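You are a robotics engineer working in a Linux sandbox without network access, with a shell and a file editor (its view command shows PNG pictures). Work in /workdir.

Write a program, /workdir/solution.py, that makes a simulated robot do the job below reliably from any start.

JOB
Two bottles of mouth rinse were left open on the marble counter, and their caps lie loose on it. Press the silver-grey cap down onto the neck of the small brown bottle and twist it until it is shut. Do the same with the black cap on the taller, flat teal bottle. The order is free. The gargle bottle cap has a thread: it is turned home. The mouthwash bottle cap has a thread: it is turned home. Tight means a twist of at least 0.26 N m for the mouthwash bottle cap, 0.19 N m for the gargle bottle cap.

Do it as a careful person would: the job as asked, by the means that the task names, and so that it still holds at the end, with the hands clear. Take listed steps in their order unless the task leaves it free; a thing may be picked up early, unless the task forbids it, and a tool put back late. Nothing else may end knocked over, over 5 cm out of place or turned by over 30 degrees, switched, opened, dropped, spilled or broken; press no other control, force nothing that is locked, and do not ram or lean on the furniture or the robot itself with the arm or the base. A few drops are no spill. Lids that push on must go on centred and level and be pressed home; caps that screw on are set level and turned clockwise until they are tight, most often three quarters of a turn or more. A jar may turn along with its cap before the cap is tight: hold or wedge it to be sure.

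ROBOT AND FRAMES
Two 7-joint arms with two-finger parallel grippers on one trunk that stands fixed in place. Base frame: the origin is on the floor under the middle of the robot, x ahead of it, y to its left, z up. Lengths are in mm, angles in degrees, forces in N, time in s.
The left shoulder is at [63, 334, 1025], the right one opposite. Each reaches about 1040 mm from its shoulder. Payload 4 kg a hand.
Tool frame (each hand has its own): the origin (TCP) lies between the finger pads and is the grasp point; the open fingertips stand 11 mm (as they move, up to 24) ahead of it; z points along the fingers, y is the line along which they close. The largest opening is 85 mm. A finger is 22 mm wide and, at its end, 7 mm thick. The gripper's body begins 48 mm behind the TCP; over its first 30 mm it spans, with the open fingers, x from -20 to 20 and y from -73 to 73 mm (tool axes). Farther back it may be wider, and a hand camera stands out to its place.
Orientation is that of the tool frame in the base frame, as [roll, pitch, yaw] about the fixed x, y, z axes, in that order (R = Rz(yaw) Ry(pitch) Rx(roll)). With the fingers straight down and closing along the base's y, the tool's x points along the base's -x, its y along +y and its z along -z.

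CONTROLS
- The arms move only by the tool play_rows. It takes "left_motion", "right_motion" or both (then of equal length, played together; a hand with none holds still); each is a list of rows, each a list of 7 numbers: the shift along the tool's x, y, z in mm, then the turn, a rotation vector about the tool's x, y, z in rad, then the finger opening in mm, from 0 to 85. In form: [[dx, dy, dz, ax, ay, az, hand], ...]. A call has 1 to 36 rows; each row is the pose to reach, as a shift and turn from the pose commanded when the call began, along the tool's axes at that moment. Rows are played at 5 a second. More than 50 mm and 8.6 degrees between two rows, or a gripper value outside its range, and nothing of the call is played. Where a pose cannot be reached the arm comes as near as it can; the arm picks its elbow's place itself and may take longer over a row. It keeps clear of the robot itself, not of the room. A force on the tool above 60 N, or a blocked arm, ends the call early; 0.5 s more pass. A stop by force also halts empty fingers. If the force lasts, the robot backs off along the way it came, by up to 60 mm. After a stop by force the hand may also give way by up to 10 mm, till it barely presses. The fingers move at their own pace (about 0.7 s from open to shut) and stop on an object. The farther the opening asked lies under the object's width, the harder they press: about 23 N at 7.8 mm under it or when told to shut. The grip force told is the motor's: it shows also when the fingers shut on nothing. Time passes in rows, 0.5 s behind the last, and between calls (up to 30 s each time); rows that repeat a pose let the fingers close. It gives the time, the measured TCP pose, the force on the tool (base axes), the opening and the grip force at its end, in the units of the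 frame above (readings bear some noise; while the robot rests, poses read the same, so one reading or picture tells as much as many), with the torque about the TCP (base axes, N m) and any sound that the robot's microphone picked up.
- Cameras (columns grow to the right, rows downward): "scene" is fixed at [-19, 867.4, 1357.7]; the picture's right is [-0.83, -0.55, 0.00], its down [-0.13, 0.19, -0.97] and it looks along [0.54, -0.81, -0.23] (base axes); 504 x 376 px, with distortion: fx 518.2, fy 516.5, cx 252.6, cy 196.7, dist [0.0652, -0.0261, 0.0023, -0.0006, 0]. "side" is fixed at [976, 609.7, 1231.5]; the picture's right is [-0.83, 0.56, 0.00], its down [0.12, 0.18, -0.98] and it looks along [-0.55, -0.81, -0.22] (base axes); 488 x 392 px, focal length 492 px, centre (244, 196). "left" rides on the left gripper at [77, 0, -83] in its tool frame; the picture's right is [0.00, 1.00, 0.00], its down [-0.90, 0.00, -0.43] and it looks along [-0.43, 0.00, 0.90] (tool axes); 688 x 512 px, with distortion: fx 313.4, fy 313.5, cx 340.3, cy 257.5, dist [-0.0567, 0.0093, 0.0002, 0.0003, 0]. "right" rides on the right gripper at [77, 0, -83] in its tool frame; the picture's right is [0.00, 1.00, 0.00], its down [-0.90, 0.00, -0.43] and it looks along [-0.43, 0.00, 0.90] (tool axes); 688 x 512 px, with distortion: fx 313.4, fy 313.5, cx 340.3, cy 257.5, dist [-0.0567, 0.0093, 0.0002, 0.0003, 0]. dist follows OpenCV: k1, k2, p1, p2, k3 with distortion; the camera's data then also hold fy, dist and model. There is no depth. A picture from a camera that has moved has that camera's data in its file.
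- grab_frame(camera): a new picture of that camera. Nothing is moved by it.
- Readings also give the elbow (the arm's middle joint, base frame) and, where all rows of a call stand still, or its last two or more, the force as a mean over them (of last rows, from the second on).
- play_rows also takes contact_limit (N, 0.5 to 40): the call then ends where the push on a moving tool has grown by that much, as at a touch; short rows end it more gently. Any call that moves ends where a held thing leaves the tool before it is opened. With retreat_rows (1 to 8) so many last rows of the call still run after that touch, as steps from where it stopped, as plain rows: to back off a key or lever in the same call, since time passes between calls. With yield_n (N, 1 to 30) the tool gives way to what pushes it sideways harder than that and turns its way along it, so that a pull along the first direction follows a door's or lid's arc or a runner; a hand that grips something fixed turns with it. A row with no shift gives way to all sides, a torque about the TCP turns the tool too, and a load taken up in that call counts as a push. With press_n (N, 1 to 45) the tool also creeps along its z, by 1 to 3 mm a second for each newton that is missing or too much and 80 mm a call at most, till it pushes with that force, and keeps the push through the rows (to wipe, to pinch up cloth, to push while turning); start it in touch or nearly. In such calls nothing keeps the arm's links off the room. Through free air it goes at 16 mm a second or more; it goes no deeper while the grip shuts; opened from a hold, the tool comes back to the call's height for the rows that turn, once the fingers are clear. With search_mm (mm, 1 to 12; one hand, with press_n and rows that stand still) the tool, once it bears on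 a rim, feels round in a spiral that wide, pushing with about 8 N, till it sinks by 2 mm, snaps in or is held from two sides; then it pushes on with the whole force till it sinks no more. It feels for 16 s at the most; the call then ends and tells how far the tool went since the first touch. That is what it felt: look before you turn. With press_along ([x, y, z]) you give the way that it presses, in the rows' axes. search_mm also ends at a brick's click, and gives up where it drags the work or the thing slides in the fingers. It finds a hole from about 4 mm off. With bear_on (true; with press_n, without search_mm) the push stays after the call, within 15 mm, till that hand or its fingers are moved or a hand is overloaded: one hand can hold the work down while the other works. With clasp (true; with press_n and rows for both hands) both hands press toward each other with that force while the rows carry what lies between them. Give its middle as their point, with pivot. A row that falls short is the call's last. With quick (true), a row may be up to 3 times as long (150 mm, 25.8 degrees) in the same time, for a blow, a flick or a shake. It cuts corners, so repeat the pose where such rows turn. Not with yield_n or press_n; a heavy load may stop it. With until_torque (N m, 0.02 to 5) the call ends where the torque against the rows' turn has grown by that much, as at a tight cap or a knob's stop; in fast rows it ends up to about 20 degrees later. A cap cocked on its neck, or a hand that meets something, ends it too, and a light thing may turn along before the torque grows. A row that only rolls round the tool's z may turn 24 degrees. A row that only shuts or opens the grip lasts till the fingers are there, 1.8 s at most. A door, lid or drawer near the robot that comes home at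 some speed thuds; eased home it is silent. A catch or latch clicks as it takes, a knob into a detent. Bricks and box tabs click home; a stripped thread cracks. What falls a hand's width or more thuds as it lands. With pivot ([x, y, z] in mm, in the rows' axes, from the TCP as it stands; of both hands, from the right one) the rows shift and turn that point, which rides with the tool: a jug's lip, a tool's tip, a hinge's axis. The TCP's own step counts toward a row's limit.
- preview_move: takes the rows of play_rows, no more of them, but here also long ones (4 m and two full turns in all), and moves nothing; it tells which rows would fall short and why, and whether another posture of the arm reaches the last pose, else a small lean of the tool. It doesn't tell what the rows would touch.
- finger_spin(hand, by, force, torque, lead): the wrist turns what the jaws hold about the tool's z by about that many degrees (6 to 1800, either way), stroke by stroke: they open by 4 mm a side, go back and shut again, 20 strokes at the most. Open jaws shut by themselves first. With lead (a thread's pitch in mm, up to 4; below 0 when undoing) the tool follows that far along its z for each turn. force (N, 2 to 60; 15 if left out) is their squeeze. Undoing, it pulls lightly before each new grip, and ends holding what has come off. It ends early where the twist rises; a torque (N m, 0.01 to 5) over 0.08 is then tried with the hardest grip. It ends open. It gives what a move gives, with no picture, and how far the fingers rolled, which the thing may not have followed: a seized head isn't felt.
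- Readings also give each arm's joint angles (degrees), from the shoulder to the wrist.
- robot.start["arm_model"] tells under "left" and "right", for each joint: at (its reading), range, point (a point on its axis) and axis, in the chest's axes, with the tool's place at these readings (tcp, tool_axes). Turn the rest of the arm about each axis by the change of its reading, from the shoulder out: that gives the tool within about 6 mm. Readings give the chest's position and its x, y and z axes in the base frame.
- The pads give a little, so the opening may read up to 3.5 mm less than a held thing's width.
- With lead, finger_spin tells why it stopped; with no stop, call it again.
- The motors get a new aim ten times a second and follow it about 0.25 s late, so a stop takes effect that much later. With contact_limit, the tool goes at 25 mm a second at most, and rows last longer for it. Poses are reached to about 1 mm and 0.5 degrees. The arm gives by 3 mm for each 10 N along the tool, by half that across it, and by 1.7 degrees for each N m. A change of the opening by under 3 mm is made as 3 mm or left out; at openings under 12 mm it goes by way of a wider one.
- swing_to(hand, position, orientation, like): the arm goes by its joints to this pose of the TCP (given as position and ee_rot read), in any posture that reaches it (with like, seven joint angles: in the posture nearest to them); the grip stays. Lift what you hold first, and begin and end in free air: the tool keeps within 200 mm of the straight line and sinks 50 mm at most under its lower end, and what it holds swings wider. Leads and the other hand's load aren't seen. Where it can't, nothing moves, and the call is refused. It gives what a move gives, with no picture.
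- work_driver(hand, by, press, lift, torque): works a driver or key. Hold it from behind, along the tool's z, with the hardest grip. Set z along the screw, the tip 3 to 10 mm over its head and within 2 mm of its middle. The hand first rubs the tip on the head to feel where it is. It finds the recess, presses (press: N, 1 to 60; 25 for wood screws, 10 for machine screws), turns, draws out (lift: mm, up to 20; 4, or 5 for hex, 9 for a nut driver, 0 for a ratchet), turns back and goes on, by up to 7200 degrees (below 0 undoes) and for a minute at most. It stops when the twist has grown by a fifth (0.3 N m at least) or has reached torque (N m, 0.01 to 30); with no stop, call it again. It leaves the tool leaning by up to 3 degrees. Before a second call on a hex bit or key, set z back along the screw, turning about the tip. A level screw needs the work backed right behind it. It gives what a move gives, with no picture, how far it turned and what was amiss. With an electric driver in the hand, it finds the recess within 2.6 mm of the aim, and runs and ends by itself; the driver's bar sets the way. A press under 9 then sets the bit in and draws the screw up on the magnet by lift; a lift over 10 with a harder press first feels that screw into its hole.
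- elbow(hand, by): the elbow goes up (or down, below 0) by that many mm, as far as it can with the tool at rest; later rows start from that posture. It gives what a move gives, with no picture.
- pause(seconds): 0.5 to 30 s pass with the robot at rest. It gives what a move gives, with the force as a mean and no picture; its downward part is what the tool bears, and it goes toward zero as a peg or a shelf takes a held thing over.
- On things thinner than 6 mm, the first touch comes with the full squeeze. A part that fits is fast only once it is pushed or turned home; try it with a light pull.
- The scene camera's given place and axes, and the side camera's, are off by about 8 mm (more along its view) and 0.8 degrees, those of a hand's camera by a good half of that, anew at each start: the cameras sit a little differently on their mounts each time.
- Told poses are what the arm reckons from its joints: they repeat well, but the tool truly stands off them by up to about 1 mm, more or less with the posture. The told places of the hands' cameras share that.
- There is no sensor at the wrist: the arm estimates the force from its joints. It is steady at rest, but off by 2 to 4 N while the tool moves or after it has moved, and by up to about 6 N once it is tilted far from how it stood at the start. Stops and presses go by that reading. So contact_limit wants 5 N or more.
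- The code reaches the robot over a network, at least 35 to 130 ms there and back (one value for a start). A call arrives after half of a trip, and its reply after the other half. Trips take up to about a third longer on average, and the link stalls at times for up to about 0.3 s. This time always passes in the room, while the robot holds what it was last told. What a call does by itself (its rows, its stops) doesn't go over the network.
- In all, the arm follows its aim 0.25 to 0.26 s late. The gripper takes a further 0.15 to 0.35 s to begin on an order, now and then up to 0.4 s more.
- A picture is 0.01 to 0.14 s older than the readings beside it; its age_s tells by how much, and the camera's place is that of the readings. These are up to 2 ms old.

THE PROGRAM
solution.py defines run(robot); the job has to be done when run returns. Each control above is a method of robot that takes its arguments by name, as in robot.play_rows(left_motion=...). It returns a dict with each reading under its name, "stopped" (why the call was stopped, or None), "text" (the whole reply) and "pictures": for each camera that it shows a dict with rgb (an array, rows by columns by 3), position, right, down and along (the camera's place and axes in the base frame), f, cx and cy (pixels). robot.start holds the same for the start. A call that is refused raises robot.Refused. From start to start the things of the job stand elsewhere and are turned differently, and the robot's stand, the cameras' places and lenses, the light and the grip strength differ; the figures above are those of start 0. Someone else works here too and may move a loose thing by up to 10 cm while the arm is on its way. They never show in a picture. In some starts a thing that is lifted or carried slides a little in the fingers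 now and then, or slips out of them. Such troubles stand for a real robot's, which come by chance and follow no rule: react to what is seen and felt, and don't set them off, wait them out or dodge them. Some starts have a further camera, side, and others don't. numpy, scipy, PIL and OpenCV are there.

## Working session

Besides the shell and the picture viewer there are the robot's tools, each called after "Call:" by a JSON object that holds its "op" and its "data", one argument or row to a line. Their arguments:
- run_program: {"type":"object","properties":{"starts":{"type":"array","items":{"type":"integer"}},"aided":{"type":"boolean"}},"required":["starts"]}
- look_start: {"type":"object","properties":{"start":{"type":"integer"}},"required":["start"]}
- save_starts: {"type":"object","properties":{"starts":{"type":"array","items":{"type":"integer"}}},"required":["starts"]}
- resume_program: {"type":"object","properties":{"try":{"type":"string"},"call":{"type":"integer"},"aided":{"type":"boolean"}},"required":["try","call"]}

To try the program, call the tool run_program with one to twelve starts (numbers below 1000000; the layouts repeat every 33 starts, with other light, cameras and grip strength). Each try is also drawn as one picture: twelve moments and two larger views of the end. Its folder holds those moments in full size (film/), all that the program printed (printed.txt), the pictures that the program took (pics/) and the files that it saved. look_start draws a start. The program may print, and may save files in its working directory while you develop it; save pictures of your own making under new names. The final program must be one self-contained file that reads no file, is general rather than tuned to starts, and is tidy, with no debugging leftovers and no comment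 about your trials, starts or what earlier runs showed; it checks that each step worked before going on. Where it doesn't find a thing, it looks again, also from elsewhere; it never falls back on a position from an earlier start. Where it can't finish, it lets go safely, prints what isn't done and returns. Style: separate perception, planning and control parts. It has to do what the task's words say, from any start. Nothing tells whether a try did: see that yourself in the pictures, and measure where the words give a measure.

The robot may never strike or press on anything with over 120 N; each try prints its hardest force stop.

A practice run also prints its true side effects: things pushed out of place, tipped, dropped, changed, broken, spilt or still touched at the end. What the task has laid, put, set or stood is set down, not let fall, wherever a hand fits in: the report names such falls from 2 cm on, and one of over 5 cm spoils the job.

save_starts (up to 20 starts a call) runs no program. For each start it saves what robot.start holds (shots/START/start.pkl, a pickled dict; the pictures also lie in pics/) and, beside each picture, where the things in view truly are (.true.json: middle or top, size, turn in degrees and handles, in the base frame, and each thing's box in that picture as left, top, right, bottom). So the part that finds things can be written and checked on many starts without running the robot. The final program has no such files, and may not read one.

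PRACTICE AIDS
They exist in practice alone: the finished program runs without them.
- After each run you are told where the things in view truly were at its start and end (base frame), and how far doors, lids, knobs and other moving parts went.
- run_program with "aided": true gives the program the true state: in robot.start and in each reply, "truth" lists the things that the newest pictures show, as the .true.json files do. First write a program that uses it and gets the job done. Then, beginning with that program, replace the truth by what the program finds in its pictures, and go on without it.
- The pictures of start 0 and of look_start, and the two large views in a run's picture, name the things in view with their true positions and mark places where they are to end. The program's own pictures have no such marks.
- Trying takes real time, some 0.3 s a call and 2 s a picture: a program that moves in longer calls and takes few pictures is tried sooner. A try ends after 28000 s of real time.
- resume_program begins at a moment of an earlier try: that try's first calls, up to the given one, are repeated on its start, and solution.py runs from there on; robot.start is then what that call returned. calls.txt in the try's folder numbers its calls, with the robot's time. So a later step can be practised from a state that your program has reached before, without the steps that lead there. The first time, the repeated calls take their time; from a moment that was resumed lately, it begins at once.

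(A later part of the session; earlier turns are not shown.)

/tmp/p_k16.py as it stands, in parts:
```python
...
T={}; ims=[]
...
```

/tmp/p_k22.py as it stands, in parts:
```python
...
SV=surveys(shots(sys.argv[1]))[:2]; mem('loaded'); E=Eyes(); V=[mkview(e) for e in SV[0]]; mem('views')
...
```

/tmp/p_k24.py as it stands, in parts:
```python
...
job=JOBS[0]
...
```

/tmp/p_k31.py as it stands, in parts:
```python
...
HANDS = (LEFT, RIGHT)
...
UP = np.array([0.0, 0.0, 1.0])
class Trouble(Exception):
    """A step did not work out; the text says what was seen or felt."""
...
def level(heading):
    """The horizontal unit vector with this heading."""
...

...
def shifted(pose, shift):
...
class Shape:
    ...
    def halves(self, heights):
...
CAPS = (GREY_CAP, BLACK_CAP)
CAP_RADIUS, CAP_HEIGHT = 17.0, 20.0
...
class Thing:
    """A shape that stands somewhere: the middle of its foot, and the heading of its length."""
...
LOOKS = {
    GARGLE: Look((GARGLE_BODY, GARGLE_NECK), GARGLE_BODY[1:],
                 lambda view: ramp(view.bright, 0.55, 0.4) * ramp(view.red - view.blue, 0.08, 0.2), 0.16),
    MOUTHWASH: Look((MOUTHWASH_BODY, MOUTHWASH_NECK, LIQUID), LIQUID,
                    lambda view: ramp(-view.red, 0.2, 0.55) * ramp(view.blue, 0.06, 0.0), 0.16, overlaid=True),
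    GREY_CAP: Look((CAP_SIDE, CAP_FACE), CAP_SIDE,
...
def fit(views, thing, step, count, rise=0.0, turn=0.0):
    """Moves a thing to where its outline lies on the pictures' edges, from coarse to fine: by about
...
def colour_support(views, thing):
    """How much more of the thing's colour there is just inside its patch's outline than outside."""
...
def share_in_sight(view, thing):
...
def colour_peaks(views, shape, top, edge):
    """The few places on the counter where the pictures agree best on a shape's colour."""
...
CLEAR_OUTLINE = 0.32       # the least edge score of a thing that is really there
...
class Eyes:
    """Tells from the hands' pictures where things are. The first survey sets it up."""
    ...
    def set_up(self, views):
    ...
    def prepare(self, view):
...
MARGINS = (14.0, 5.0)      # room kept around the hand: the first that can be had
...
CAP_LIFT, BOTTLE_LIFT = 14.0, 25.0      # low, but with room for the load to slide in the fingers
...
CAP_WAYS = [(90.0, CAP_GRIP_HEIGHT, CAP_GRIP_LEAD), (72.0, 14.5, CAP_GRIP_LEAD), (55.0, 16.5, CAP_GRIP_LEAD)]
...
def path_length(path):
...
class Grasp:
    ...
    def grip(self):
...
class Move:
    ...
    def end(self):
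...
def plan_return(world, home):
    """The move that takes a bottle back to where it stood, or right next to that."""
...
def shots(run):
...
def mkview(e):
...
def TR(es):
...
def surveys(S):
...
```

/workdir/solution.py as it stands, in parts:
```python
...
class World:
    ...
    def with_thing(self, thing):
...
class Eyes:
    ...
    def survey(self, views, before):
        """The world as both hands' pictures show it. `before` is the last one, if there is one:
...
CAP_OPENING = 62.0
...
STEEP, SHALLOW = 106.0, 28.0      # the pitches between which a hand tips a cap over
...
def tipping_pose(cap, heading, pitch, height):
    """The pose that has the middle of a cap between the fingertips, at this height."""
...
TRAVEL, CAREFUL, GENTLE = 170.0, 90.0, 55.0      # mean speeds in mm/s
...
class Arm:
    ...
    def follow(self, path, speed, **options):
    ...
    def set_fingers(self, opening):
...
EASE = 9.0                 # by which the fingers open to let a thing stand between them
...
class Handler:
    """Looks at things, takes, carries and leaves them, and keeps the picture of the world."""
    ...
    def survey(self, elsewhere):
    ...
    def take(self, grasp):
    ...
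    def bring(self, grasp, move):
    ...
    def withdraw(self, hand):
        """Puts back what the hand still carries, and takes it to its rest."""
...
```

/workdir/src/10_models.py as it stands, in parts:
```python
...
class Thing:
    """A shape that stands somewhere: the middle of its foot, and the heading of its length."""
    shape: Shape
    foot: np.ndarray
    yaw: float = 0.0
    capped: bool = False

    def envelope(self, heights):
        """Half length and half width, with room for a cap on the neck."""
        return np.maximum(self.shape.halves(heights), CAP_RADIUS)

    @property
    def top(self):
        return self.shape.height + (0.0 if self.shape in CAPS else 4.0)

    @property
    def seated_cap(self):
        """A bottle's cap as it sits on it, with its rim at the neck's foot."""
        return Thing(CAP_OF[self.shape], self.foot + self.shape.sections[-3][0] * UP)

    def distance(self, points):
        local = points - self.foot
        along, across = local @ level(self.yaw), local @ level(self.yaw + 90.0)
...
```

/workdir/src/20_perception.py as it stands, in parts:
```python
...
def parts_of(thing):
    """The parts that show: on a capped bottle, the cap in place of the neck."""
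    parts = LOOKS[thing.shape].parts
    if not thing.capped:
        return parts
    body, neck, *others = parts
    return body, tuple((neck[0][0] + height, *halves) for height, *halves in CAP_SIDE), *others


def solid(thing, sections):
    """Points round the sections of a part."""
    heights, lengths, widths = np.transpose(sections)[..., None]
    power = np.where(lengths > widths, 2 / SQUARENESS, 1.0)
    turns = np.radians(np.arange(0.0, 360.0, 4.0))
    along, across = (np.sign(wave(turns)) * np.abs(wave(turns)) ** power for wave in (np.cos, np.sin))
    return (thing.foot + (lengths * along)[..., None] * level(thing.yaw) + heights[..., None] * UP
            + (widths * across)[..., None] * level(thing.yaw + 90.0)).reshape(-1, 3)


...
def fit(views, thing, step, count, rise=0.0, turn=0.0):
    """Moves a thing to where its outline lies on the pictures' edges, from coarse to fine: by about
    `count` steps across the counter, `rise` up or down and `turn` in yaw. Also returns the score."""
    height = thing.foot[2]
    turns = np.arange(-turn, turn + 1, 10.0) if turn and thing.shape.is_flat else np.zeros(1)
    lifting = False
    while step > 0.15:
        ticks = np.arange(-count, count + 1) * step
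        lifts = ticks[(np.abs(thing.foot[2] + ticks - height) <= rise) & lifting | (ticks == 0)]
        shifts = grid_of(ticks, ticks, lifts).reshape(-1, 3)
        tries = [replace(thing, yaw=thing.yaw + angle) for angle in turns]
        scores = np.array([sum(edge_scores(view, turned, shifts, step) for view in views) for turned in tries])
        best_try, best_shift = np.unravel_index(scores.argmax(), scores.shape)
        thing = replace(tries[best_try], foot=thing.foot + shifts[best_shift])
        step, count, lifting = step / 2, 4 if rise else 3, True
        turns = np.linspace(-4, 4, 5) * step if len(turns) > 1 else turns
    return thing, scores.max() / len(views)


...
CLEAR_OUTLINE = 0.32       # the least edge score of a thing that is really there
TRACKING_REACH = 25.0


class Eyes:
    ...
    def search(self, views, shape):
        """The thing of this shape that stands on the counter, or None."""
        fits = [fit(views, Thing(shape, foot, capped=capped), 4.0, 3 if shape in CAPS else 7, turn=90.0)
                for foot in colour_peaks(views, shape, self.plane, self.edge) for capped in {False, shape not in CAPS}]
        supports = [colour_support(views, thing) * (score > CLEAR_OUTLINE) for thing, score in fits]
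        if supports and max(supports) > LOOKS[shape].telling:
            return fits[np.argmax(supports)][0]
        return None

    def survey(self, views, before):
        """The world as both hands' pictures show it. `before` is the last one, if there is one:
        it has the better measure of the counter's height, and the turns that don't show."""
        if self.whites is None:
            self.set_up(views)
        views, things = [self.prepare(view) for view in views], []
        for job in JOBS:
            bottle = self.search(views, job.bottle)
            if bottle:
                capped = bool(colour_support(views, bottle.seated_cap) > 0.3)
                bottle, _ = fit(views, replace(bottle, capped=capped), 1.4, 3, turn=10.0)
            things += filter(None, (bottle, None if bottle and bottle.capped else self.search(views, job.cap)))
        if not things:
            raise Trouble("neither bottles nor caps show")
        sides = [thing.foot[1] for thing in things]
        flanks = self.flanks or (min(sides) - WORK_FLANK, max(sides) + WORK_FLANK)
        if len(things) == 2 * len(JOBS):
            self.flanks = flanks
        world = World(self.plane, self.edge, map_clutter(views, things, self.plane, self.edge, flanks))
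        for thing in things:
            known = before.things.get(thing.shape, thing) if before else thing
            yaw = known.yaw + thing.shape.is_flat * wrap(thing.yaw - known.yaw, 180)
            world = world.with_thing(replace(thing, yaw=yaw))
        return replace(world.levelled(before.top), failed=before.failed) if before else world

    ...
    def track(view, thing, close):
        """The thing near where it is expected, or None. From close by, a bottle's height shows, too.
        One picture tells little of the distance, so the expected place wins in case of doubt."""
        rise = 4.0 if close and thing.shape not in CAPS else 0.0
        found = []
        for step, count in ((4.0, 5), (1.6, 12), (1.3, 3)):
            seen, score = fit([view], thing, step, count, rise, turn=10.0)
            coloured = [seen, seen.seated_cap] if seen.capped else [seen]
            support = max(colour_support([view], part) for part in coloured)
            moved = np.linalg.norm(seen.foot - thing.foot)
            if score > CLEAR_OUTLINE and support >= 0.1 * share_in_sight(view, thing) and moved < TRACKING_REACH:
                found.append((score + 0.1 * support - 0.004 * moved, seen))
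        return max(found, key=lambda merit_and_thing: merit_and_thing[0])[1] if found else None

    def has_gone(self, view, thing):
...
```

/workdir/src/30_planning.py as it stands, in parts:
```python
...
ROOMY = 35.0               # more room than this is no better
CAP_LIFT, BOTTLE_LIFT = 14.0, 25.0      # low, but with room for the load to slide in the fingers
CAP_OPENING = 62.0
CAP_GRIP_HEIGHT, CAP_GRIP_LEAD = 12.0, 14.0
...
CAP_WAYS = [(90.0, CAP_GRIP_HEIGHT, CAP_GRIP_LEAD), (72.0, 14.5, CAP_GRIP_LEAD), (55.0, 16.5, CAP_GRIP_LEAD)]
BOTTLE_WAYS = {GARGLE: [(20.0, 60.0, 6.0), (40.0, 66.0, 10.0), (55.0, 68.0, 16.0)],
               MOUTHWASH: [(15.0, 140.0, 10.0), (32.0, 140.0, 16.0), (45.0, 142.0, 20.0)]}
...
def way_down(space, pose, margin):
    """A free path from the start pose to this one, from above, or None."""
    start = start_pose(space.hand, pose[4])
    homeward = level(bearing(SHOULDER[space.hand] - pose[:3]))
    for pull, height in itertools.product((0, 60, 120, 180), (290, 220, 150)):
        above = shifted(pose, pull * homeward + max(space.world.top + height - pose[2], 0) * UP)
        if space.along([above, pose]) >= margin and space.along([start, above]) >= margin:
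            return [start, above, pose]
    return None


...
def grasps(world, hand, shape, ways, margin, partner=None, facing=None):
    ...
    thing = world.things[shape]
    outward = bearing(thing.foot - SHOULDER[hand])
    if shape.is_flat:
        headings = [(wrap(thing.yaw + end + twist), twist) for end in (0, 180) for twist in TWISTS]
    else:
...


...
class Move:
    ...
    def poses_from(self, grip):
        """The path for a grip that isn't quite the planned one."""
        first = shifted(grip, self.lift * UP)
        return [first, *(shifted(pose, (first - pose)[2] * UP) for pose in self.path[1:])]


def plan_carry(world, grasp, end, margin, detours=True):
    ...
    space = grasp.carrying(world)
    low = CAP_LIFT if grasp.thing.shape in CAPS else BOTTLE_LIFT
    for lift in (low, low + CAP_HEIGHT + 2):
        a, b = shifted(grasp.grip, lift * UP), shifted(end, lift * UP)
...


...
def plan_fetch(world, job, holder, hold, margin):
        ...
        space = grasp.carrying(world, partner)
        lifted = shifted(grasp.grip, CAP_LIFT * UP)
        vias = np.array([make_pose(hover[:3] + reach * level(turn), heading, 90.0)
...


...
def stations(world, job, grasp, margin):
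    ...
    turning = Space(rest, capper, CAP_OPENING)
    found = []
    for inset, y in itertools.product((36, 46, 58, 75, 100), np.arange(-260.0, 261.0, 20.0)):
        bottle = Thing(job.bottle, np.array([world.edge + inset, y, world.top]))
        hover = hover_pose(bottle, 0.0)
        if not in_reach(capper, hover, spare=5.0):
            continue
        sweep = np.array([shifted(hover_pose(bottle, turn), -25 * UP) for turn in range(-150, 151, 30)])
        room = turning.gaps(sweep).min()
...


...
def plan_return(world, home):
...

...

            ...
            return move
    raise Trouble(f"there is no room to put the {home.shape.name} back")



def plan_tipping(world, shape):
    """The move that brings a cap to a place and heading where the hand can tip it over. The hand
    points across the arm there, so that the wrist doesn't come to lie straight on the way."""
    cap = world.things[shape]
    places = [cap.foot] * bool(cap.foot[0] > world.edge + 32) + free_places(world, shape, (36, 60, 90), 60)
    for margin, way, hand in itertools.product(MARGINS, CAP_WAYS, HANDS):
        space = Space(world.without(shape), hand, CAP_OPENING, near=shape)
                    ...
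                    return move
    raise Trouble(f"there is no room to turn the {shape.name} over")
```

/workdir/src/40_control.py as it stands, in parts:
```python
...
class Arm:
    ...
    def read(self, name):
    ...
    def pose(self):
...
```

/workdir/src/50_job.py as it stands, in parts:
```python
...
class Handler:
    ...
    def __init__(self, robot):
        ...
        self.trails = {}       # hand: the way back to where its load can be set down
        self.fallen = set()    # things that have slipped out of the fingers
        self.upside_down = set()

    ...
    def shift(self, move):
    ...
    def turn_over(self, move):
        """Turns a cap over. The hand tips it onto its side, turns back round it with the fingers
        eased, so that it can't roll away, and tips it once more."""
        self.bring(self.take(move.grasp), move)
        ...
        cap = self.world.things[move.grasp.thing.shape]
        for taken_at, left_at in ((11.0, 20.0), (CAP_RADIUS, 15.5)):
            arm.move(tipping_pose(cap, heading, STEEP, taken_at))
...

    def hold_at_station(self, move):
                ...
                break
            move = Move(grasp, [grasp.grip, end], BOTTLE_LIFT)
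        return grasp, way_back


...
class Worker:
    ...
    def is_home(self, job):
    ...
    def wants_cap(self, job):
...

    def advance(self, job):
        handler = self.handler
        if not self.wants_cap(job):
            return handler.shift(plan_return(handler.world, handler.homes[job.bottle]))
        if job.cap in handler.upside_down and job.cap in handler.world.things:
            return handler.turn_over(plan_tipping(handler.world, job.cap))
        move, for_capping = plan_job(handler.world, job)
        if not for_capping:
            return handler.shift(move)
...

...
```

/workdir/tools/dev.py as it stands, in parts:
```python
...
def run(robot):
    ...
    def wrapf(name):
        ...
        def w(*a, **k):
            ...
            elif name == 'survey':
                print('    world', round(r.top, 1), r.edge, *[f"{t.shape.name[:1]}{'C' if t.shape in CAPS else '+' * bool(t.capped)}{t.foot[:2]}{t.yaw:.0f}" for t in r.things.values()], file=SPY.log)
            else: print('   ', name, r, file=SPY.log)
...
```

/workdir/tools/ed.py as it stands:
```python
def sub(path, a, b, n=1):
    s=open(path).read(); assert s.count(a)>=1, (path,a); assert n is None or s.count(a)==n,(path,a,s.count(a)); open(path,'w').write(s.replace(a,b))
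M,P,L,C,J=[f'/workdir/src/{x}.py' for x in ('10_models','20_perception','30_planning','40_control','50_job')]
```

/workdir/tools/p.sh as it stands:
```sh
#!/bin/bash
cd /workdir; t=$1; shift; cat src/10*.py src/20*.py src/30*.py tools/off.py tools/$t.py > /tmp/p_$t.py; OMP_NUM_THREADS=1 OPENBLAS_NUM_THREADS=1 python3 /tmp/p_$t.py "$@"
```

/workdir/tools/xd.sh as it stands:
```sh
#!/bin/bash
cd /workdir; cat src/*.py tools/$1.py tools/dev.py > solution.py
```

View /workdir/view/a.png

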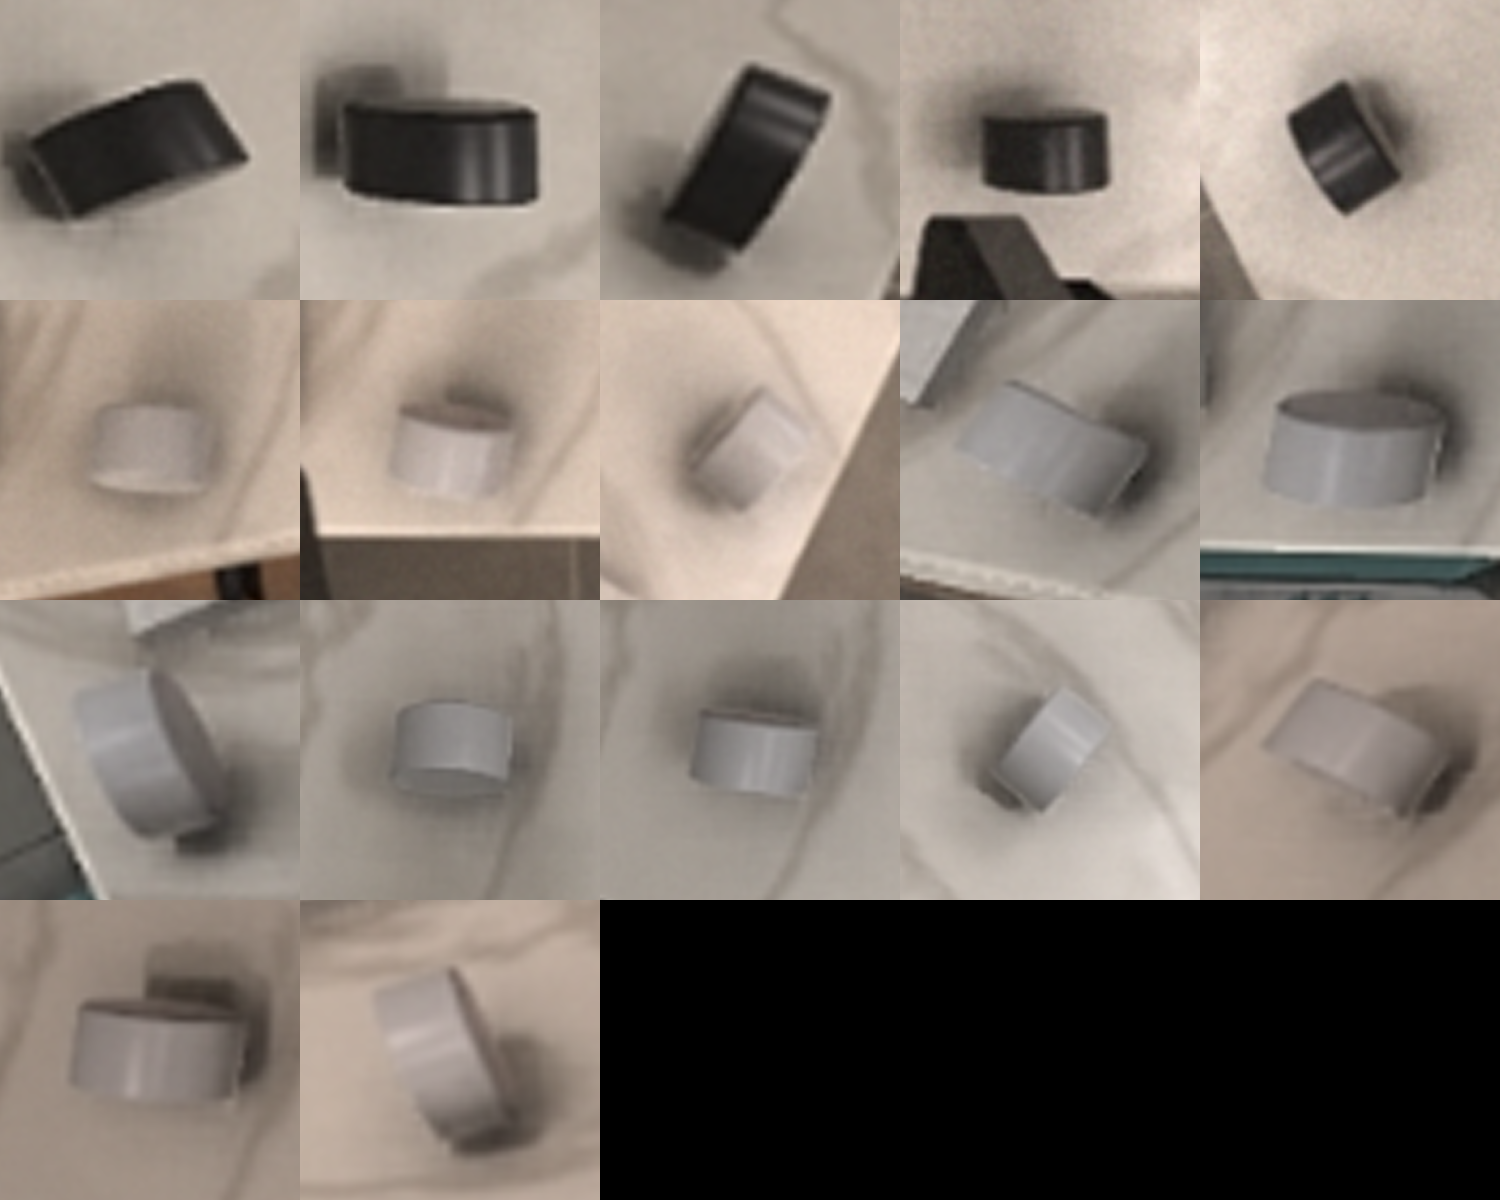

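```bash
cd /workdir; cp -r src /tmp/src_0610; cat > /tmp/e.py <<'E'
exec(open('/workdir/tools/ed.py').read())
sub(M,'''    """A shape that stands somewhere: the middle of its foot, and the heading of its length."""
    shape: Shape
    foot: np.ndarray
    yaw: float = 0.0
    capped: bool = False

    def envelope(self, heights):
        """Half length and half width, with room for a cap on the neck."""
        return np.maximum(self.shape.halves(heights), CAP_RADIUS)

    @property
    def top(self):
        return self.shape.height + (0.0 if self.shape in CAPS else 4.0)
''','''    """A shape that stands somewhere: the middle of its foot, and the heading of its length, or
    that of its axis if it is a cap that is lying on its side."""
    shape: Shape
    foot: np.ndarray
    yaw: float = 0.0
    capped: bool = False
    lying: bool = False

    @property
    def has_heading(self):
        return self.shape.is_flat or self.lying

    def envelope(self, heights):
        """Half length and half width, with room for a cap on the neck."""
        return np.maximum(self.shape.halves(heights), CAP_RADIUS + 3.0 * self.lying)

    @property
    def top(self):
        if self.shape in CAPS:
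            return self.shape.width if self.lying else self.shape.height
        return self.shape.height + 4.0
''')
sub(P,'''    if not thing.capped:
        return parts
''','''    if not thing.capped:
        return parts[:1] if thing.lying else parts
''')
sub(P,'''    return (thing.foot + (lengths * along)[..., None] * level(thing.yaw) + heights[..., None] * UP
            + (widths * across)[..., None] * level(thing.yaw + 90.0)).reshape(-1, 3)
''','''    local = np.stack(np.broadcast_arrays(lengths * along, widths * across, heights), axis=-1).reshape(-1, 3)
    if thing.lying:
        local = local[:, ::-1] + (-CAP_HEIGHT / 2, 0.0, CAP_RADIUS)
    return thing.foot + local @ np.array([level(thing.yaw), level(thing.yaw + 90.0), UP])
''')
sub(P,"if turn and thing.shape.is_flat else","if turn and thing.has_heading else")
sub(P,'''        """The thing of this shape that stands on the counter, or None."""
        fits = [fit(views, Thing(shape, foot, capped=capped), 4.0, 3 if shape in CAPS else 7, turn=90.0)
                for foot in colour_peaks(views, shape, self.plane, self.edge) for capped in {False, shape not in CAPS}]
''','''        """The thing of this shape that is on the counter, or None."""
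        state, count = ("lying", 3) if shape in CAPS else ("capped", 7)
        fits = [fit(views, Thing(shape, foot, **{state: is_so}), 4.0, count, turn=90.0)
                for foot in colour_peaks(views, shape, self.plane, self.edge) for is_so in (False, True)]
''')
sub(P,"known.yaw + thing.shape.is_flat * wrap","known.yaw + thing.has_heading * wrap")
sub(L,"    if shape.is_flat:\n        headings","    if thing.has_heading:\n        headings")
sub(L,"CAP_LIFT, BOTTLE_LIFT = 14.0, 25.0      # low, but with room for the load to slide in the fingers\n",
"LIFT = 14.0                # things are carried low, so that one that slips doesn't fall far\nCLIMB = 18.0               # a bottle rises on its way, so that one that has slid down doesn't drag\n")
sub(L,"BOTTLE_WAYS = {","LYING_WAYS = [(90.0, CAP_RADIUS, 10.0), (72.0, CAP_RADIUS, 12.0), (55.0, CAP_RADIUS, 14.0)]\nBOTTLE_WAYS = {")
sub(L,'''    low = CAP_LIFT if grasp.thing.shape in CAPS else BOTTLE_LIFT
    for lift in (low, low + CAP_HEIGHT + 2):''','''    for lift in (LIFT, LIFT + CAP_HEIGHT + 2):''')
sub(L,"shifted(grasp.grip, CAP_LIFT * UP)","shifted(grasp.grip, LIFT * UP)")
sub(J,"shifted(grasp.grip, CAP_LIFT * UP)","shifted(grasp.grip, LIFT * UP)")
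sub(J,"[grasp.grip, end], BOTTLE_LIFT)","[grasp.grip, end], LIFT)")
sub(L,'''        first = shifted(grip, self.lift * UP)
        return [first, *(shifted(pose, (first - pose)[2] * UP) for pose in self.path[1:])]
''','''        poses = [grip, *self.path[1:]]
        runs = np.array([path_length(poses[:count + 1]) for count in range(len(poses))])
        climb = 0.0 if self.grasp.thing.shape in CAPS else CLIMB
        heights = grip[2] + self.lift + climb * runs / max(runs[-1], 4 * CLIMB)
        return [shifted(pose, (height - pose[2]) * UP) for pose, height in zip(poses, heights)]
''')
sub(L,'''    raise Trouble(f"there is no room to put the {home.shape.name} back")



def plan_tipping(world, shape):
    """The move that brings a cap to a place and heading where the hand can tip it over. The hand
    points across the arm there, so that the wrist doesn't come to lie straight on the way."""''','''    raise Trouble(f"there is no room to put the {home.shape.name} back")


def plan_tipping(world, shape):
    """The move that brings a cap to a place and heading where the hand can tip it, or None. The
    hand points across the arm there, so that the wrist doesn't come to lie straight on the way."""''')
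sub(L,"itertools.product(MARGINS, CAP_WAYS, HANDS)","itertools.product(MARGINS, LYING_WAYS if cap.lying else CAP_WAYS, HANDS)")
sub(L,'''    raise Trouble(f"there is no room to turn the {shape.name} over")''',"    return None")
sub(J,'''        """Turns a cap over. The hand tips it onto its side, turns back round it with the fingers
        eased, so that it can't roll away, and tips it once more."""''','''        """Turns a cap over. The hand tips it onto its side, unless it lies so already, turns back
        round it with the fingers eased, so that it can't roll away, and tips it onto its end."""''')
sub(J,'''        for taken_at, left_at in ((11.0, 20.0), (CAP_RADIUS, 15.5)):''','''        onto_side, onto_end = (11.0, 20.0), (CAP_RADIUS, 15.5)
        self.fallen.add(cap.shape)
        for taken_at, left_at in [onto_end] if cap.lying else [onto_side, onto_end]:''')
sub(J,'''        if not self.wants_cap(job):
            return handler.shift(plan_return(handler.world, handler.homes[job.bottle]))
        if job.cap in handler.upside_down and job.cap in handler.world.things:
            return handler.turn_over(plan_tipping(handler.world, job.cap))
''','''        if not self.wants_cap(job):
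            return self.send_home(job)
        cap = handler.world.things.get(job.cap)
        if cap and (cap.lying or job.cap in handler.upside_down):
            return self.right_cap(job)
''')
sub(J,'''    def advance(self, job):''','''    def send_home(self, job):
        self.handler.shift(plan_return(self.handler.world, self.handler.homes[job.bottle]))

    def right_cap(self, job):
        """Turns a fallen cap over, or makes room for that."""
        move = plan_tipping(self.handler.world, job.cap)
        if move:
            self.handler.turn_over(move)
        elif not self.is_home(job):
            self.send_home(job)
        else:
            raise Trouble(f"there is no room to turn the {job.cap.name} over")

    def advance(self, job):''')
sub(J,"# things that have slipped out of the fingers","# things that may have come to rest on either end")
E
python3 /tmp/e.py; grep -n 'CAP_LIFT\|BOTTLE_LIFT' src/*.py tools/t[12].py tools/k26.py
cat > tools/k32.py <<'E'
def cands(E,views,shape):
    out=[]
    for foot in colour_peaks(views, shape, E.plane, E.edge):
        for ly in (False,True):
            th,sc=fit(views,Thing(shape,foot,lying=ly),4.0,3,turn=90.0); out.append((colour_support(views,th),sc,th))
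    return out
for run in sys.argv[1].split(','):
    S=shots(run); SV=surveys(S); E=Eyes(); E.set_up([mkview(e) for e in SV[0]])
    for sv in [SV[k] for k in eval(sys.argv[2]) if k<len(SV)]:
        views=[E.prepare(mkview(e)) for e in sv]; T=TR(sv)
        for shape in CAPS:
            t=T.get(shape.name)
            if not t or t['centre'][2]>900: continue
            t0=time.time(); c=cands(E,views,shape); c.sort(key=lambda x:-x[0])
            print(run,sv[0]['n'],shape.name[0],'tilt',t.get('tilt'),'yaw',t['yaw'],f'{time.time()-t0:.0f}s',' | '.join(f"{'L' if th.lying else 'U'} c{a:.2f} e{b:.2f} d{np.linalg.norm(th.foot[:2]-t['centre'][:2]):.1f}"+(f' y{th.yaw:.0f}' if th.lying else '') for a,b,th in c[:3]),flush=True)
E
tools/p.sh k32 032_start76,032_start49,032_start36 '[0,1,2]'
```

```text
032_start76 5 g tilt 0 yaw 180.0 2s L c0.75 e0.31 d1.0 y-40 | U c0.73 e0.47 d1.1 | U c0.26 e0.64 d339.1
032_start76 5 m tilt 0 yaw 180.0 2s U c0.87 e0.55 d1.2 | L c0.57 e0.44 d7.0 y95 | L c0.27 e0.26 d169.2 y-68
032_start76 169 g tilt 0 yaw 175.0 2s U c0.69 e0.42 d1.8 | L c0.56 e0.28 d4.5 y-32 | L c0.21 e0.22 d263.2 y10
032_start76 169 m tilt 90 yaw 93.0 2s L c0.71 e0.43 d1.3 y2 | U c0.34 e0.35 d2.5 | L c0.19 e0.22 d249.4 y60
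032_start76 191 g tilt 0 yaw 175.0 2s U c0.67 e0.43 d1.8 | L c0.55 e0.28 d4.6 y-26 | L c0.23 e0.23 d262.9 y8
032_start76 191 m tilt 90 yaw 93.0 2s L c0.70 e0.43 d1.3 y2 | U c0.32 e0.35 d2.6 | L c0.17 e0.26 d320.0 y-105
032_start49 6 g tilt 0 yaw 180.0 2s U c0.78 e0.46 d0.2 | L c0.64 e0.30 d4.8 y86 | U c0.23 e0.63 d339.6
032_start49 6 m tilt 0 yaw 180.0 2s U c0.90 e0.55 d0.9 | L c0.63 e0.45 d4.8 y-86 | L c0.29 e0.24 d299.3 y74
032_start49 184 g tilt 90 yaw 77.0 2s L c0.46 e0.32 d0.5 y-14 | U c0.28 e0.63 d449.3 | U c0.28 e0.36 d2.5
032_start49 184 m tilt 0 yaw 171.0 2s U c0.81 e0.55 d0.6 | L c0.56 e0.46 d5.3 y-86 | L c0.31 e0.24 d315.8 y73
032_start36 5 g tilt 0 yaw 180.0 2s U c0.76 e0.46 d1.5 | L c0.72 e0.31 d1.3 y-38 | U c0.26 e0.63 d340.9
032_start36 5 m tilt 0 yaw 180.0 1s U c0.89 e0.55 d0.6 | L c0.65 e0.46 d3.5 y-86 | L c0.24 e0.25 d169.4 y-68
032_start36 209 g tilt 90 yaw 80.0 2s L c0.58 e0.32 d0.6 y-12 | U c0.32 e0.36 d2.5 | U c0.27 e0.62 d470.9
032_start36 209 m tilt 0 yaw -141.0 2s U c0.83 e0.54 d0.5 | L c0.63 e0.47 d5.1 y-95 | L c0.23 e0.26 d320.1 y67
```

```bash
cd /workdir; cat > /tmp/e.py <<'E'
exec(open('/workdir/tools/ed.py').read())
sub(P,'''        supports = [colour_support(views, thing) * (score > CLEAR_OUTLINE) for thing, score in fits]
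        if supports and max(supports) > LOOKS[shape].telling:
            return fits[np.argmax(supports)][0]
        return None
''','''        found = []
        for thing, score in fits:
            support, share = colour_support(views, thing), SHADED if thing.lying else 1.0
            if score > share * CLEAR_OUTLINE and support > share * LOOKS[shape].telling:
                found.append((support + 0.7 * score - 0.1 * thing.lying, thing))
        return best_of(found)
''')
sub(P,'''            if score > CLEAR_OUTLINE and support >= 0.1 * share_in_sight(view, thing) and moved < TRACKING_REACH:
                found.append((score + 0.1 * support - 0.004 * moved, seen))
        return max(found, key=lambda merit_and_thing: merit_and_thing[0])[1] if found else None
''','''            clear = score > CLEAR_OUTLINE * (SHADED if thing.lying else 1.0)
            if clear and support >= 0.1 * share_in_sight(view, thing) and moved < TRACKING_REACH:
                found.append((score + 0.1 * support - 0.004 * moved, seen))
        return best_of(found)
''')
sub(P,'''TRACKING_REACH = 25.0

''','''SHADED = 0.78              # the share of the usual scores that will do for a cap on its side
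TRACKING_REACH = 25.0


def best_of(found):
    """The best thing among pairs of a merit and a thing, or None."""
    return max(found, key=lambda pair: pair[0])[1] if found else None

''')
E
python3 /tmp/e.py; cat tools/k21.py
```

```text
for run in sys.argv[1:]:
    S=shots(run); SV=surveys(S); E=Eyes(); w=None
    for k,sv in enumerate(SV):
        if run=='021_start13' and k in (4,5,6,7): continue
        T=TR(sv); t=time.time(); w=E.survey([mkview(e) for e in sv],w); out=[]
        for job in JOBS:
            on=T[job.cap.name]['centre'][2]>900 if job.cap.name in T else None
            b=w.things.get(job.bottle); c=w.things.get(job.cap); tb=tthing(T,job.bottle)
            out.append(f"{job.bottle.name[0]} "+('MISSING' if not b else f"{np.linalg.norm((b.foot-tb.foot)[:2]):.1f} {wrap(b.yaw-tb.yaw,180)*job.bottle.is_flat:.0f} {'ok' if b.capped==on else 'WRONG'}")+(f" c {np.linalg.norm((c.foot-tthing(T,job.cap).foot)[:2]):.1f}" if c else ' -' if on else ' NOCAP'))
        print(run,k,f'{time.time()-t:.0f}s',*out,sep=' | ',flush=True)
```

```bash
cd /workdir; sed -i 's/\.foot)\[:2\]):\.1f}" if c else/.foot)[:2]):.1f}"+" LYING"*c.lying if c else/' tools/k21.py; (tools/p.sh k21 030_start66 030_start69 030_start71 030_start73 030_start76 032_start76 032_start49 > /tmp/a.txt 2>&1 & sleep 3; tools/p.sh k21 030_start78 030_start80 030_start82 030_start83 030_start85 032_start36 > /tmp/b.txt 2>&1; wait); cat /tmp/a.txt /tmp/b.txt | cut -c1-110
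```

```text
030_start66 | 0 | 13s | g 1.0 0 ok c 1.3 | m 1.7 -0 ok c 2.0
030_start66 | 1 | 9s | g 1.0 0 ok - | m 1.5 0 ok c 1.8
030_start66 | 2 | 9s | g 1.4 0 ok - | m 1.5 -2 ok c 2.2
030_start66 | 3 | 9s | g 1.3 0 ok - | m 1.5 -2 ok c 2.1
030_start66 | 4 | 8s | g 1.2 0 ok - | m 1.1 -1 ok -
030_start66 | 5 | 8s | g 1.1 0 ok - | m 0.8 -1 ok -
030_start69 | 0 | 18s | g 0.9 -0 ok c 1.3 | m 0.4 -0 ok c 1.1
030_start69 | 1 | 12s | g 0.7 -0 ok - | m 0.5 -2 ok c 1.1
030_start69 | 2 | 7s | g 0.2 -0 ok - | m 0.6 -1 ok -
030_start71 | 0 | 14s | g 2.7 -0 ok c 1.5 | m 2.1 -0 ok c 1.7
030_start71 | 1 | 9s | g 2.9 -0 ok - | m 2.4 0 ok c 2.2
030_start71 | 2 | 10s | g 2.2 -0 ok - | m 1.8 0 ok c 2.0
030_start71 | 3 | 7s | g 2.4 -0 ok - | m 2.3 -2 ok -
030_start73 | 0 | 15s | g 0.4 0 ok c 1.5 | m 0.2 1 ok c 0.5
030_start73 | 1 | 10s | g 0.5 0 ok - | m 0.3 0 ok c 0.5
030_start73 | 2 | 8s | g 0.8 0 ok - | m 0.5 -0 ok -
030_start76 | 0 | 15s | g 1.6 0 ok c 0.2 | m 0.9 0 ok c 1.0
030_start76 | 1 | 9s | g 1.2 0 ok - | m 0.9 0 ok c 0.8
030_start76 | 2 | 7s | g 1.2 0 ok - | m 0.8 0 ok -
032_start76 | 0 | 13s | g 1.7 0 ok c 1.1 | m 1.3 0 ok c 1.2
032_start76 | 1 | 10s | g 1.6 0 ok c 1.8 | m 1.3 0 ok c 1.3 LYING
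032_start76 | 2 | 13s | g 2.0 0 ok c 1.8 | m 1.1 0 ok c 1.3 LYING
032_start49 | 0 | 21s | g 0.5 0 ok c 0.2 | m 0.5 -0 ok c 0.9
032_start49 | 1 | 17s | g 0.7 0 ok c 0.5 LYING | m 0.5 0 ok c 0.6
030_start78 | 0 | 18s | g 0.3 -0 ok c 1.0 | m 0.3 2 ok c 0.6
030_start78 | 1 | 11s | g 0.4 -0 ok - | m 0.4 2 ok c 0.6
030_start78 | 2 | 10s | g 0.8 -0 ok - | m 1.2 2 ok -
030_start80 | 0 | 17s | g 0.2 0 ok c 0.6 | m 0.8 -0 ok c 1.5
030_start80 | 1 | 12s | g 1.0 0 ok - | m 0.7 -1 ok c 1.4
030_start80 | 2 | 11s | g 1.7 0 ok - | m 1.3 1 ok c 1.6
030_start80 | 3 | 10s | g 1.6 0 ok - | m 1.6 2 ok c 1.5
030_start80 | 4 | 8s | g 1.6 0 ok - | m 1.9 0 ok -
030_start80 | 5 | 7s | g 1.3 0 ok - | m 1.3 -0 ok -
030_start82 | 0 | 15s | g 0.8 0 ok c 0.6 | m 0.6 -0 ok c 1.1
030_start82 | 1 | 10s | g 1.9 0 ok - | m 0.5 0 ok c 1.0
030_start82 | 2 | 10s | g 1.6 0 ok - | m 1.0 0 ok c 1.3
030_start82 | 3 | 8s | g 1.4 0 ok - | m 2.5 -2 ok -
030_start82 | 4 | 8s | g 1.6 0 ok - | m 1.5 -1 ok -
030_start82 | 5 | 7s | g 1.2 0 ok - | m 1.7 -1 ok -
030_start83 | 0 | 16s | g 0.7 0 ok c 0.5 | m 0.6 0 ok c 0.9
030_start83 | 1 | 10s | g 0.9 -0 ok c 0.2 | m 0.8 0 ok c 0.7
030_start83 | 2 | 10s | g 1.8 -0 ok c 0.0 | m 0.7 0 ok c 0.8
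030_start83 | 3 | 8s | g 1.4 -0 ok - | m 0.9 0 ok c 0.9
030_start83 | 4 | 8s | g 1.0 0 ok - | m 0.6 0 ok c 0.7
030_start83 | 5 | 16s | g 0.5 0 ok - | m 0.8 -0 ok c 0.9
030_start83 | 6 | 18s | g 0.7 0 ok - | m 0.6 -0 ok c 0.6
030_start83 | 7 | 15s | g 0.8 0 ok - | m 1.5 -1 ok -
030_start85 | 0 | 17s | g 0.4 0 ok c 1.2 | m 0.8 2 ok c 0.9
030_start85 | 1 | 10s | g 0.7 0 ok - | m 0.6 2 ok c 0.9
030_start85 | 2 | 10s | g 0.5 0 ok - | m 0.6 2 ok c 0.7
030_start85 | 3 | 9s | g 0.3 0 ok - | m 1.2 0 ok -
032_start36 | 0 | 19s | g 0.8 -0 ok c 1.5 | m 0.5 -1 ok c 0.6
032_start36 | 1 | 14s | g 0.4 -0 ok c 0.6 LYING | m 0.4 -1 ok c 0.5
```

```bash
cd /workdir; cat > tools/x7.py <<'E'

_real = run
def run(robot):
    h = Handler(robot); h.survey(False)
    for shape in CAPS:
        try:
            move = plan_tipping(h.world, shape)
            h.bring(h.take(move.grasp), move)
            arm, heading = h.arms[move.grasp.hand], move.end[3]; cap = h.world.things[shape]
            arm.move(tipping_pose(cap, heading, STEEP, 11.0)); arm.grip(shape)
            arm.follow([tipping_pose(cap, heading, pitch, 27.0) for pitch in (STEEP, SHALLOW)], GENTLE)
            arm.move(tipping_pose(cap, heading, SHALLOW, 20.0)); arm.set_fingers(shape.width + EASE)
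            arm.move(tipping_pose(cap, heading, 90.0, 17.0)); arm.set_fingers(CAP_OPENING)
            h.world = h.world.with_thing(replace(cap, lying=True)); h.withdraw(arm.hand)
        except Trouble as t:
            print('prefix', t)
            for hand in HANDS: h.withdraw(hand)
    print('PREFIX DONE', SPY.n)
    robot.start = SPY.st
    _real(robot)
E
tools/xd.sh x7; sed -i "s/'+' \* bool(t.capped)}{t.foot/'+' * bool(t.capped)}{'L' * t.lying}{t.foot/" tools/dev.py; tools/xd.sh x7; python3 -c "import ast;ast.parse(open('/workdir/solution.py').read())"; cat tools/t.sh; cat tools/t1.py | head -40
```

```text
#!/bin/bash
# t.sh TEST argA argB : two halves in parallel
cd /workdir; cat src/10_models.py src/30_planning.py tools/tw.py tools/t1.py > /tmp/t.py; [ $1 != t1 ] && cat src/10_models.py src/30_planning.py tools/tw.py <(sed '/^if __name__/,$d' tools/t1.py) tools/$1.py > /tmp/t.py
export OMP_NUM_THREADS=1 OPENBLAS_NUM_THREADS=1; (python3 /tmp/t.py "$2" > /tmp/a.txt 2>&1 & python3 /tmp/t.py "$3" > /tmp/b.txt 2>&1; wait); cat /tmp/a.txt /tmp/b.txt
def desc(m,w): return f"{m.grasp.thing.shape.name[:4]}{'C' if m.grasp.thing.shape in CAPS else ''} {m.grasp.hand[0]} h={m.grasp.grip[3]:.0f} p={m.grasp.grip[4]:.0f} tw={m.grasp.twist:.0f} c={m.grasp.cost:.0f} ->{m.end[:2]-(w.edge,0)},{m.end[3]:.0f} n={len(m.path)} up={m.path[0][2]-m.grasp.grip[2]:.0f}"
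def simulate(w,tag):
    for job in JOBS:
        t=time.time(); out=[]; home=w.things[job.bottle]; moved=False
        try:
            for k in range(4):
                m,fin=plan_job(w,job); out.append(desc(m,w))
                if fin: break
                moved|=m.grasp.thing.shape==job.bottle
                w=w.with_thing(m.grasp.thing_at(m.end))
            else: out.append('LOOP')
            w=w.without(job.cap)
            if moved:
                m=plan_return(w,home); out.append('RET '+desc(m,w)); w=w.with_thing(m.grasp.thing_at(m.end))
        except Trouble as e: out.append('FAIL '+str(e))
        print(tag,w.edge,f"{time.time()-t:.0f}s",' | '.join(out),flush=True)
if __name__=='__main__' and len(sys.argv)>1:
    for s in eval(sys.argv[1]): simulate(truth_world(s),s)
```

```bash
cd /workdir; time tools/t.sh t1 'range(0,10)' 'range(10,20)' | cut -c1-200
```

```text
0 620 1s garg r h=-1 p=10 tw=0 c=-25 ->[38. 81.],-10 n=2 up=14
0 620 19s mout r h=62 p=32 tw=-21 c=0 ->[148. -67.],30 n=2 up=14 | moutC r h=14 p=72 tw=0 c=-35 ->[ 38. -61.],14 n=3 up=14 | mout l h=30 p=10 tw=0 c=-26 ->[  37. -222.],10 n=2 up=14 | RET mout r h=30 
1 570.0 1s garg r h=-9 p=10 tw=0 c=-23 ->[67. 79.],10 n=2 up=14
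1 570.0 1s mout l h=-2 p=10 tw=0 c=-31 ->[ 37. -58.],-10 n=2 up=14
2 520.0 1s garg r h=15 p=10 tw=0 c=-25 ->[67. 79.],10 n=2 up=14
2 520.0 1s mout l h=-47 p=10 tw=0 c=-33 ->[ 69. -53.],-50 n=2 up=14
3 570.0 1s garg r h=11 p=10 tw=0 c=-30 ->[67. 79.],10 n=2 up=14
3 570.0 1s mout l h=-67 p=10 tw=8 c=-8 ->[ 42. -52.],-60 n=2 up=14
4 570.0 1s garg r h=-10 p=10 tw=0 c=-25 ->[67. 79.],10 n=2 up=14
4 570.0 2s mout l h=-56 p=32 tw=0 c=-30 ->[147. -58.],-10 n=2 up=14 | mout l h=-10 p=10 tw=0 c=-32 ->[ 38. -57.],-20 n=2 up=14 | RET mout l h=-10 p=32 tw=0 c=-32 ->[184. -38.],-56 n=2 up=14
5 620 1s garg r h=42 p=10 tw=0 c=-30 ->[41. 74.],50 n=2 up=14
5 620 9s moutC r h=-6 p=90 tw=0 c=-32 ->[ 42. -60.],-6 n=3 up=14 | mout l h=-29 p=10 tw=0 c=-35 ->[  37. -220.],0 n=2 up=14
6 570.0 1s garg r h=-14 p=10 tw=0 c=-18 ->[50. 39.],10 n=2 up=14
6 570.0 2s mout l h=-70 p=15 tw=21 c=1 ->[ 150. -118.],-10 n=2 up=14 | mout l h=-10 p=10 tw=0 c=-31 ->[  49. -118.],-10 n=2 up=14 | RET mout l h=-10 p=32 tw=0 c=-31 ->[ 184. -102.],-81 n=2 up=14
7 570.0 1s garg r h=19 p=10 tw=0 c=-27 ->[51. 37.],20 n=2 up=14
7 570.0 1s mout l h=-13 p=10 tw=0 c=-32 ->[  50. -117.],-20 n=2 up=14
8 570.0 1s garg r h=30 p=10 tw=0 c=-35 ->[68. 76.],30 n=2 up=14
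8 570.0 3s mout l h=-91 p=32 tw=15 c=-17 ->[147. -88.],-10 n=2 up=14 | mout l h=-10 p=10 tw=0 c=-32 ->[ 37. -60.],0 n=2 up=14 | RET mout l h=-10 p=15 tw=0 c=-32 ->[ 154. -123.],-88 n=2 up=14
9 570.0 1s garg r h=19 p=10 tw=0 c=-34 ->[68. 77.],20 n=2 up=14
9 570.0 1s mout l h=-49 p=10 tw=0 c=-33 ->[ 42. -52.],-60 n=2 up=14
10 570.0 1s garg r h=2 p=10 tw=0 c=-16 ->[67. 80.],0 n=2 up=14
10 570.0 1s mout l h=-47 p=10 tw=15 c=-23 ->[ 42. -52.],-60 n=2 up=14
11 520.0 1s garg r h=14 p=10 tw=0 c=-24 ->[92. 79.],10 n=2 up=14
11 520.0 1s mout l h=-16 p=10 tw=8 c=-27 ->[ 66. -58.],-10 n=2 up=14
12 570.0 1s garg r h=30 p=10 tw=0 c=-35 ->[68. 76.],30 n=2 up=14
12 570.0 1s mout l h=-4 p=10 tw=0 c=-31 ->[ 37. -58.],-10 n=2 up=14
13 620 1s garg r h=41 p=10 tw=0 c=-30 ->[41. 74.],50 n=2 up=14
13 620 7s moutC r h=14 p=72 tw=0 c=-35 ->[ 38. -61.],14 n=2 up=14 | mout l h=26 p=10 tw=-21 c=-14 ->[  37. -222.],10 n=2 up=14
14 620 1s garg r h=28 p=10 tw=0 c=-35 ->[40. 75.],40 n=2 up=14
14 620 8s mout r h=67 p=45 tw=0 c=-27 ->[146. -88.],-10 n=2 up=14 | moutC r h=4 p=72 tw=0 c=-31 ->[38. -0.],4 n=3 up=14 | mout l h=-10 p=10 tw=0 c=-32 ->[  37. -220.],0 n=2 up=14 | RET mout r h=-10 p=
15 570.0 1s garg r h=41 p=10 tw=0 c=-30 ->[52. 35.],40 n=2 up=14
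15 570.0 1s mout l h=-44 p=10 tw=21 c=-4 ->[  50. -116.],-30 n=2 up=14
16 570.0 1s garg r h=27 p=10 tw=0 c=-35 ->[51. 36.],30 n=2 up=14
16 570.0 2s mout l h=-86 p=32 tw=0 c=-21 ->[ 147. -148.],-10 n=2 up=14 | mout l h=-10 p=10 tw=0 c=-31 ->[  49. -118.],-10 n=2 up=14 | RET mout l h=-10 p=32 tw=0 c=-31 ->[ 189. -132.],-86 n=2 up=14
17 620.0 11s garg r h=28 p=20 tw=0 c=-35 ->[119.  -1.],10 n=2 up=14 | gargC r h=5 p=55 tw=0 c=-29 ->[ 54. 209.],5 n=2 up=14 | garg r h=6 p=10 tw=0 c=-32 ->[ 51. 116.],30 n=2 up=14 | RET garg l h=-26 p
17 620.0 8s moutC r h=0 p=72 tw=0 c=-26 ->[38. -0.],0 n=3 up=36 | mout l h=-38 p=10 tw=0 c=-34 ->[  38. -237.],-20 n=2 up=14
18 570.0 1s garg r h=-10 p=10 tw=0 c=-11 ->[67. 79.],10 n=2 up=14
18 570.0 2s mout l h=-60 p=32 tw=0 c=-24 ->[147. -58.],-10 n=2 up=14 | mout l h=-10 p=10 tw=0 c=-32 ->[ 38. -57.],-20 n=2 up=14 | RET mout l h=-10 p=32 tw=0 c=-32 ->[185. -26.],-60 n=2 up=14
19 620 1s garg r h=32 p=4 tw=0 c=-26 ->[41. 76.],40 n=2 up=14
19 620 2s moutC r h=14 p=90 tw=0 c=-35 ->[ 42. -30.],30 n=3 up=14 | mout l h=6 p=10 tw=0 c=-30 ->[  37. -220.],0 n=2 up=14
real	0m53.537s
user	1m39.587s
sys	0m1.309s
```

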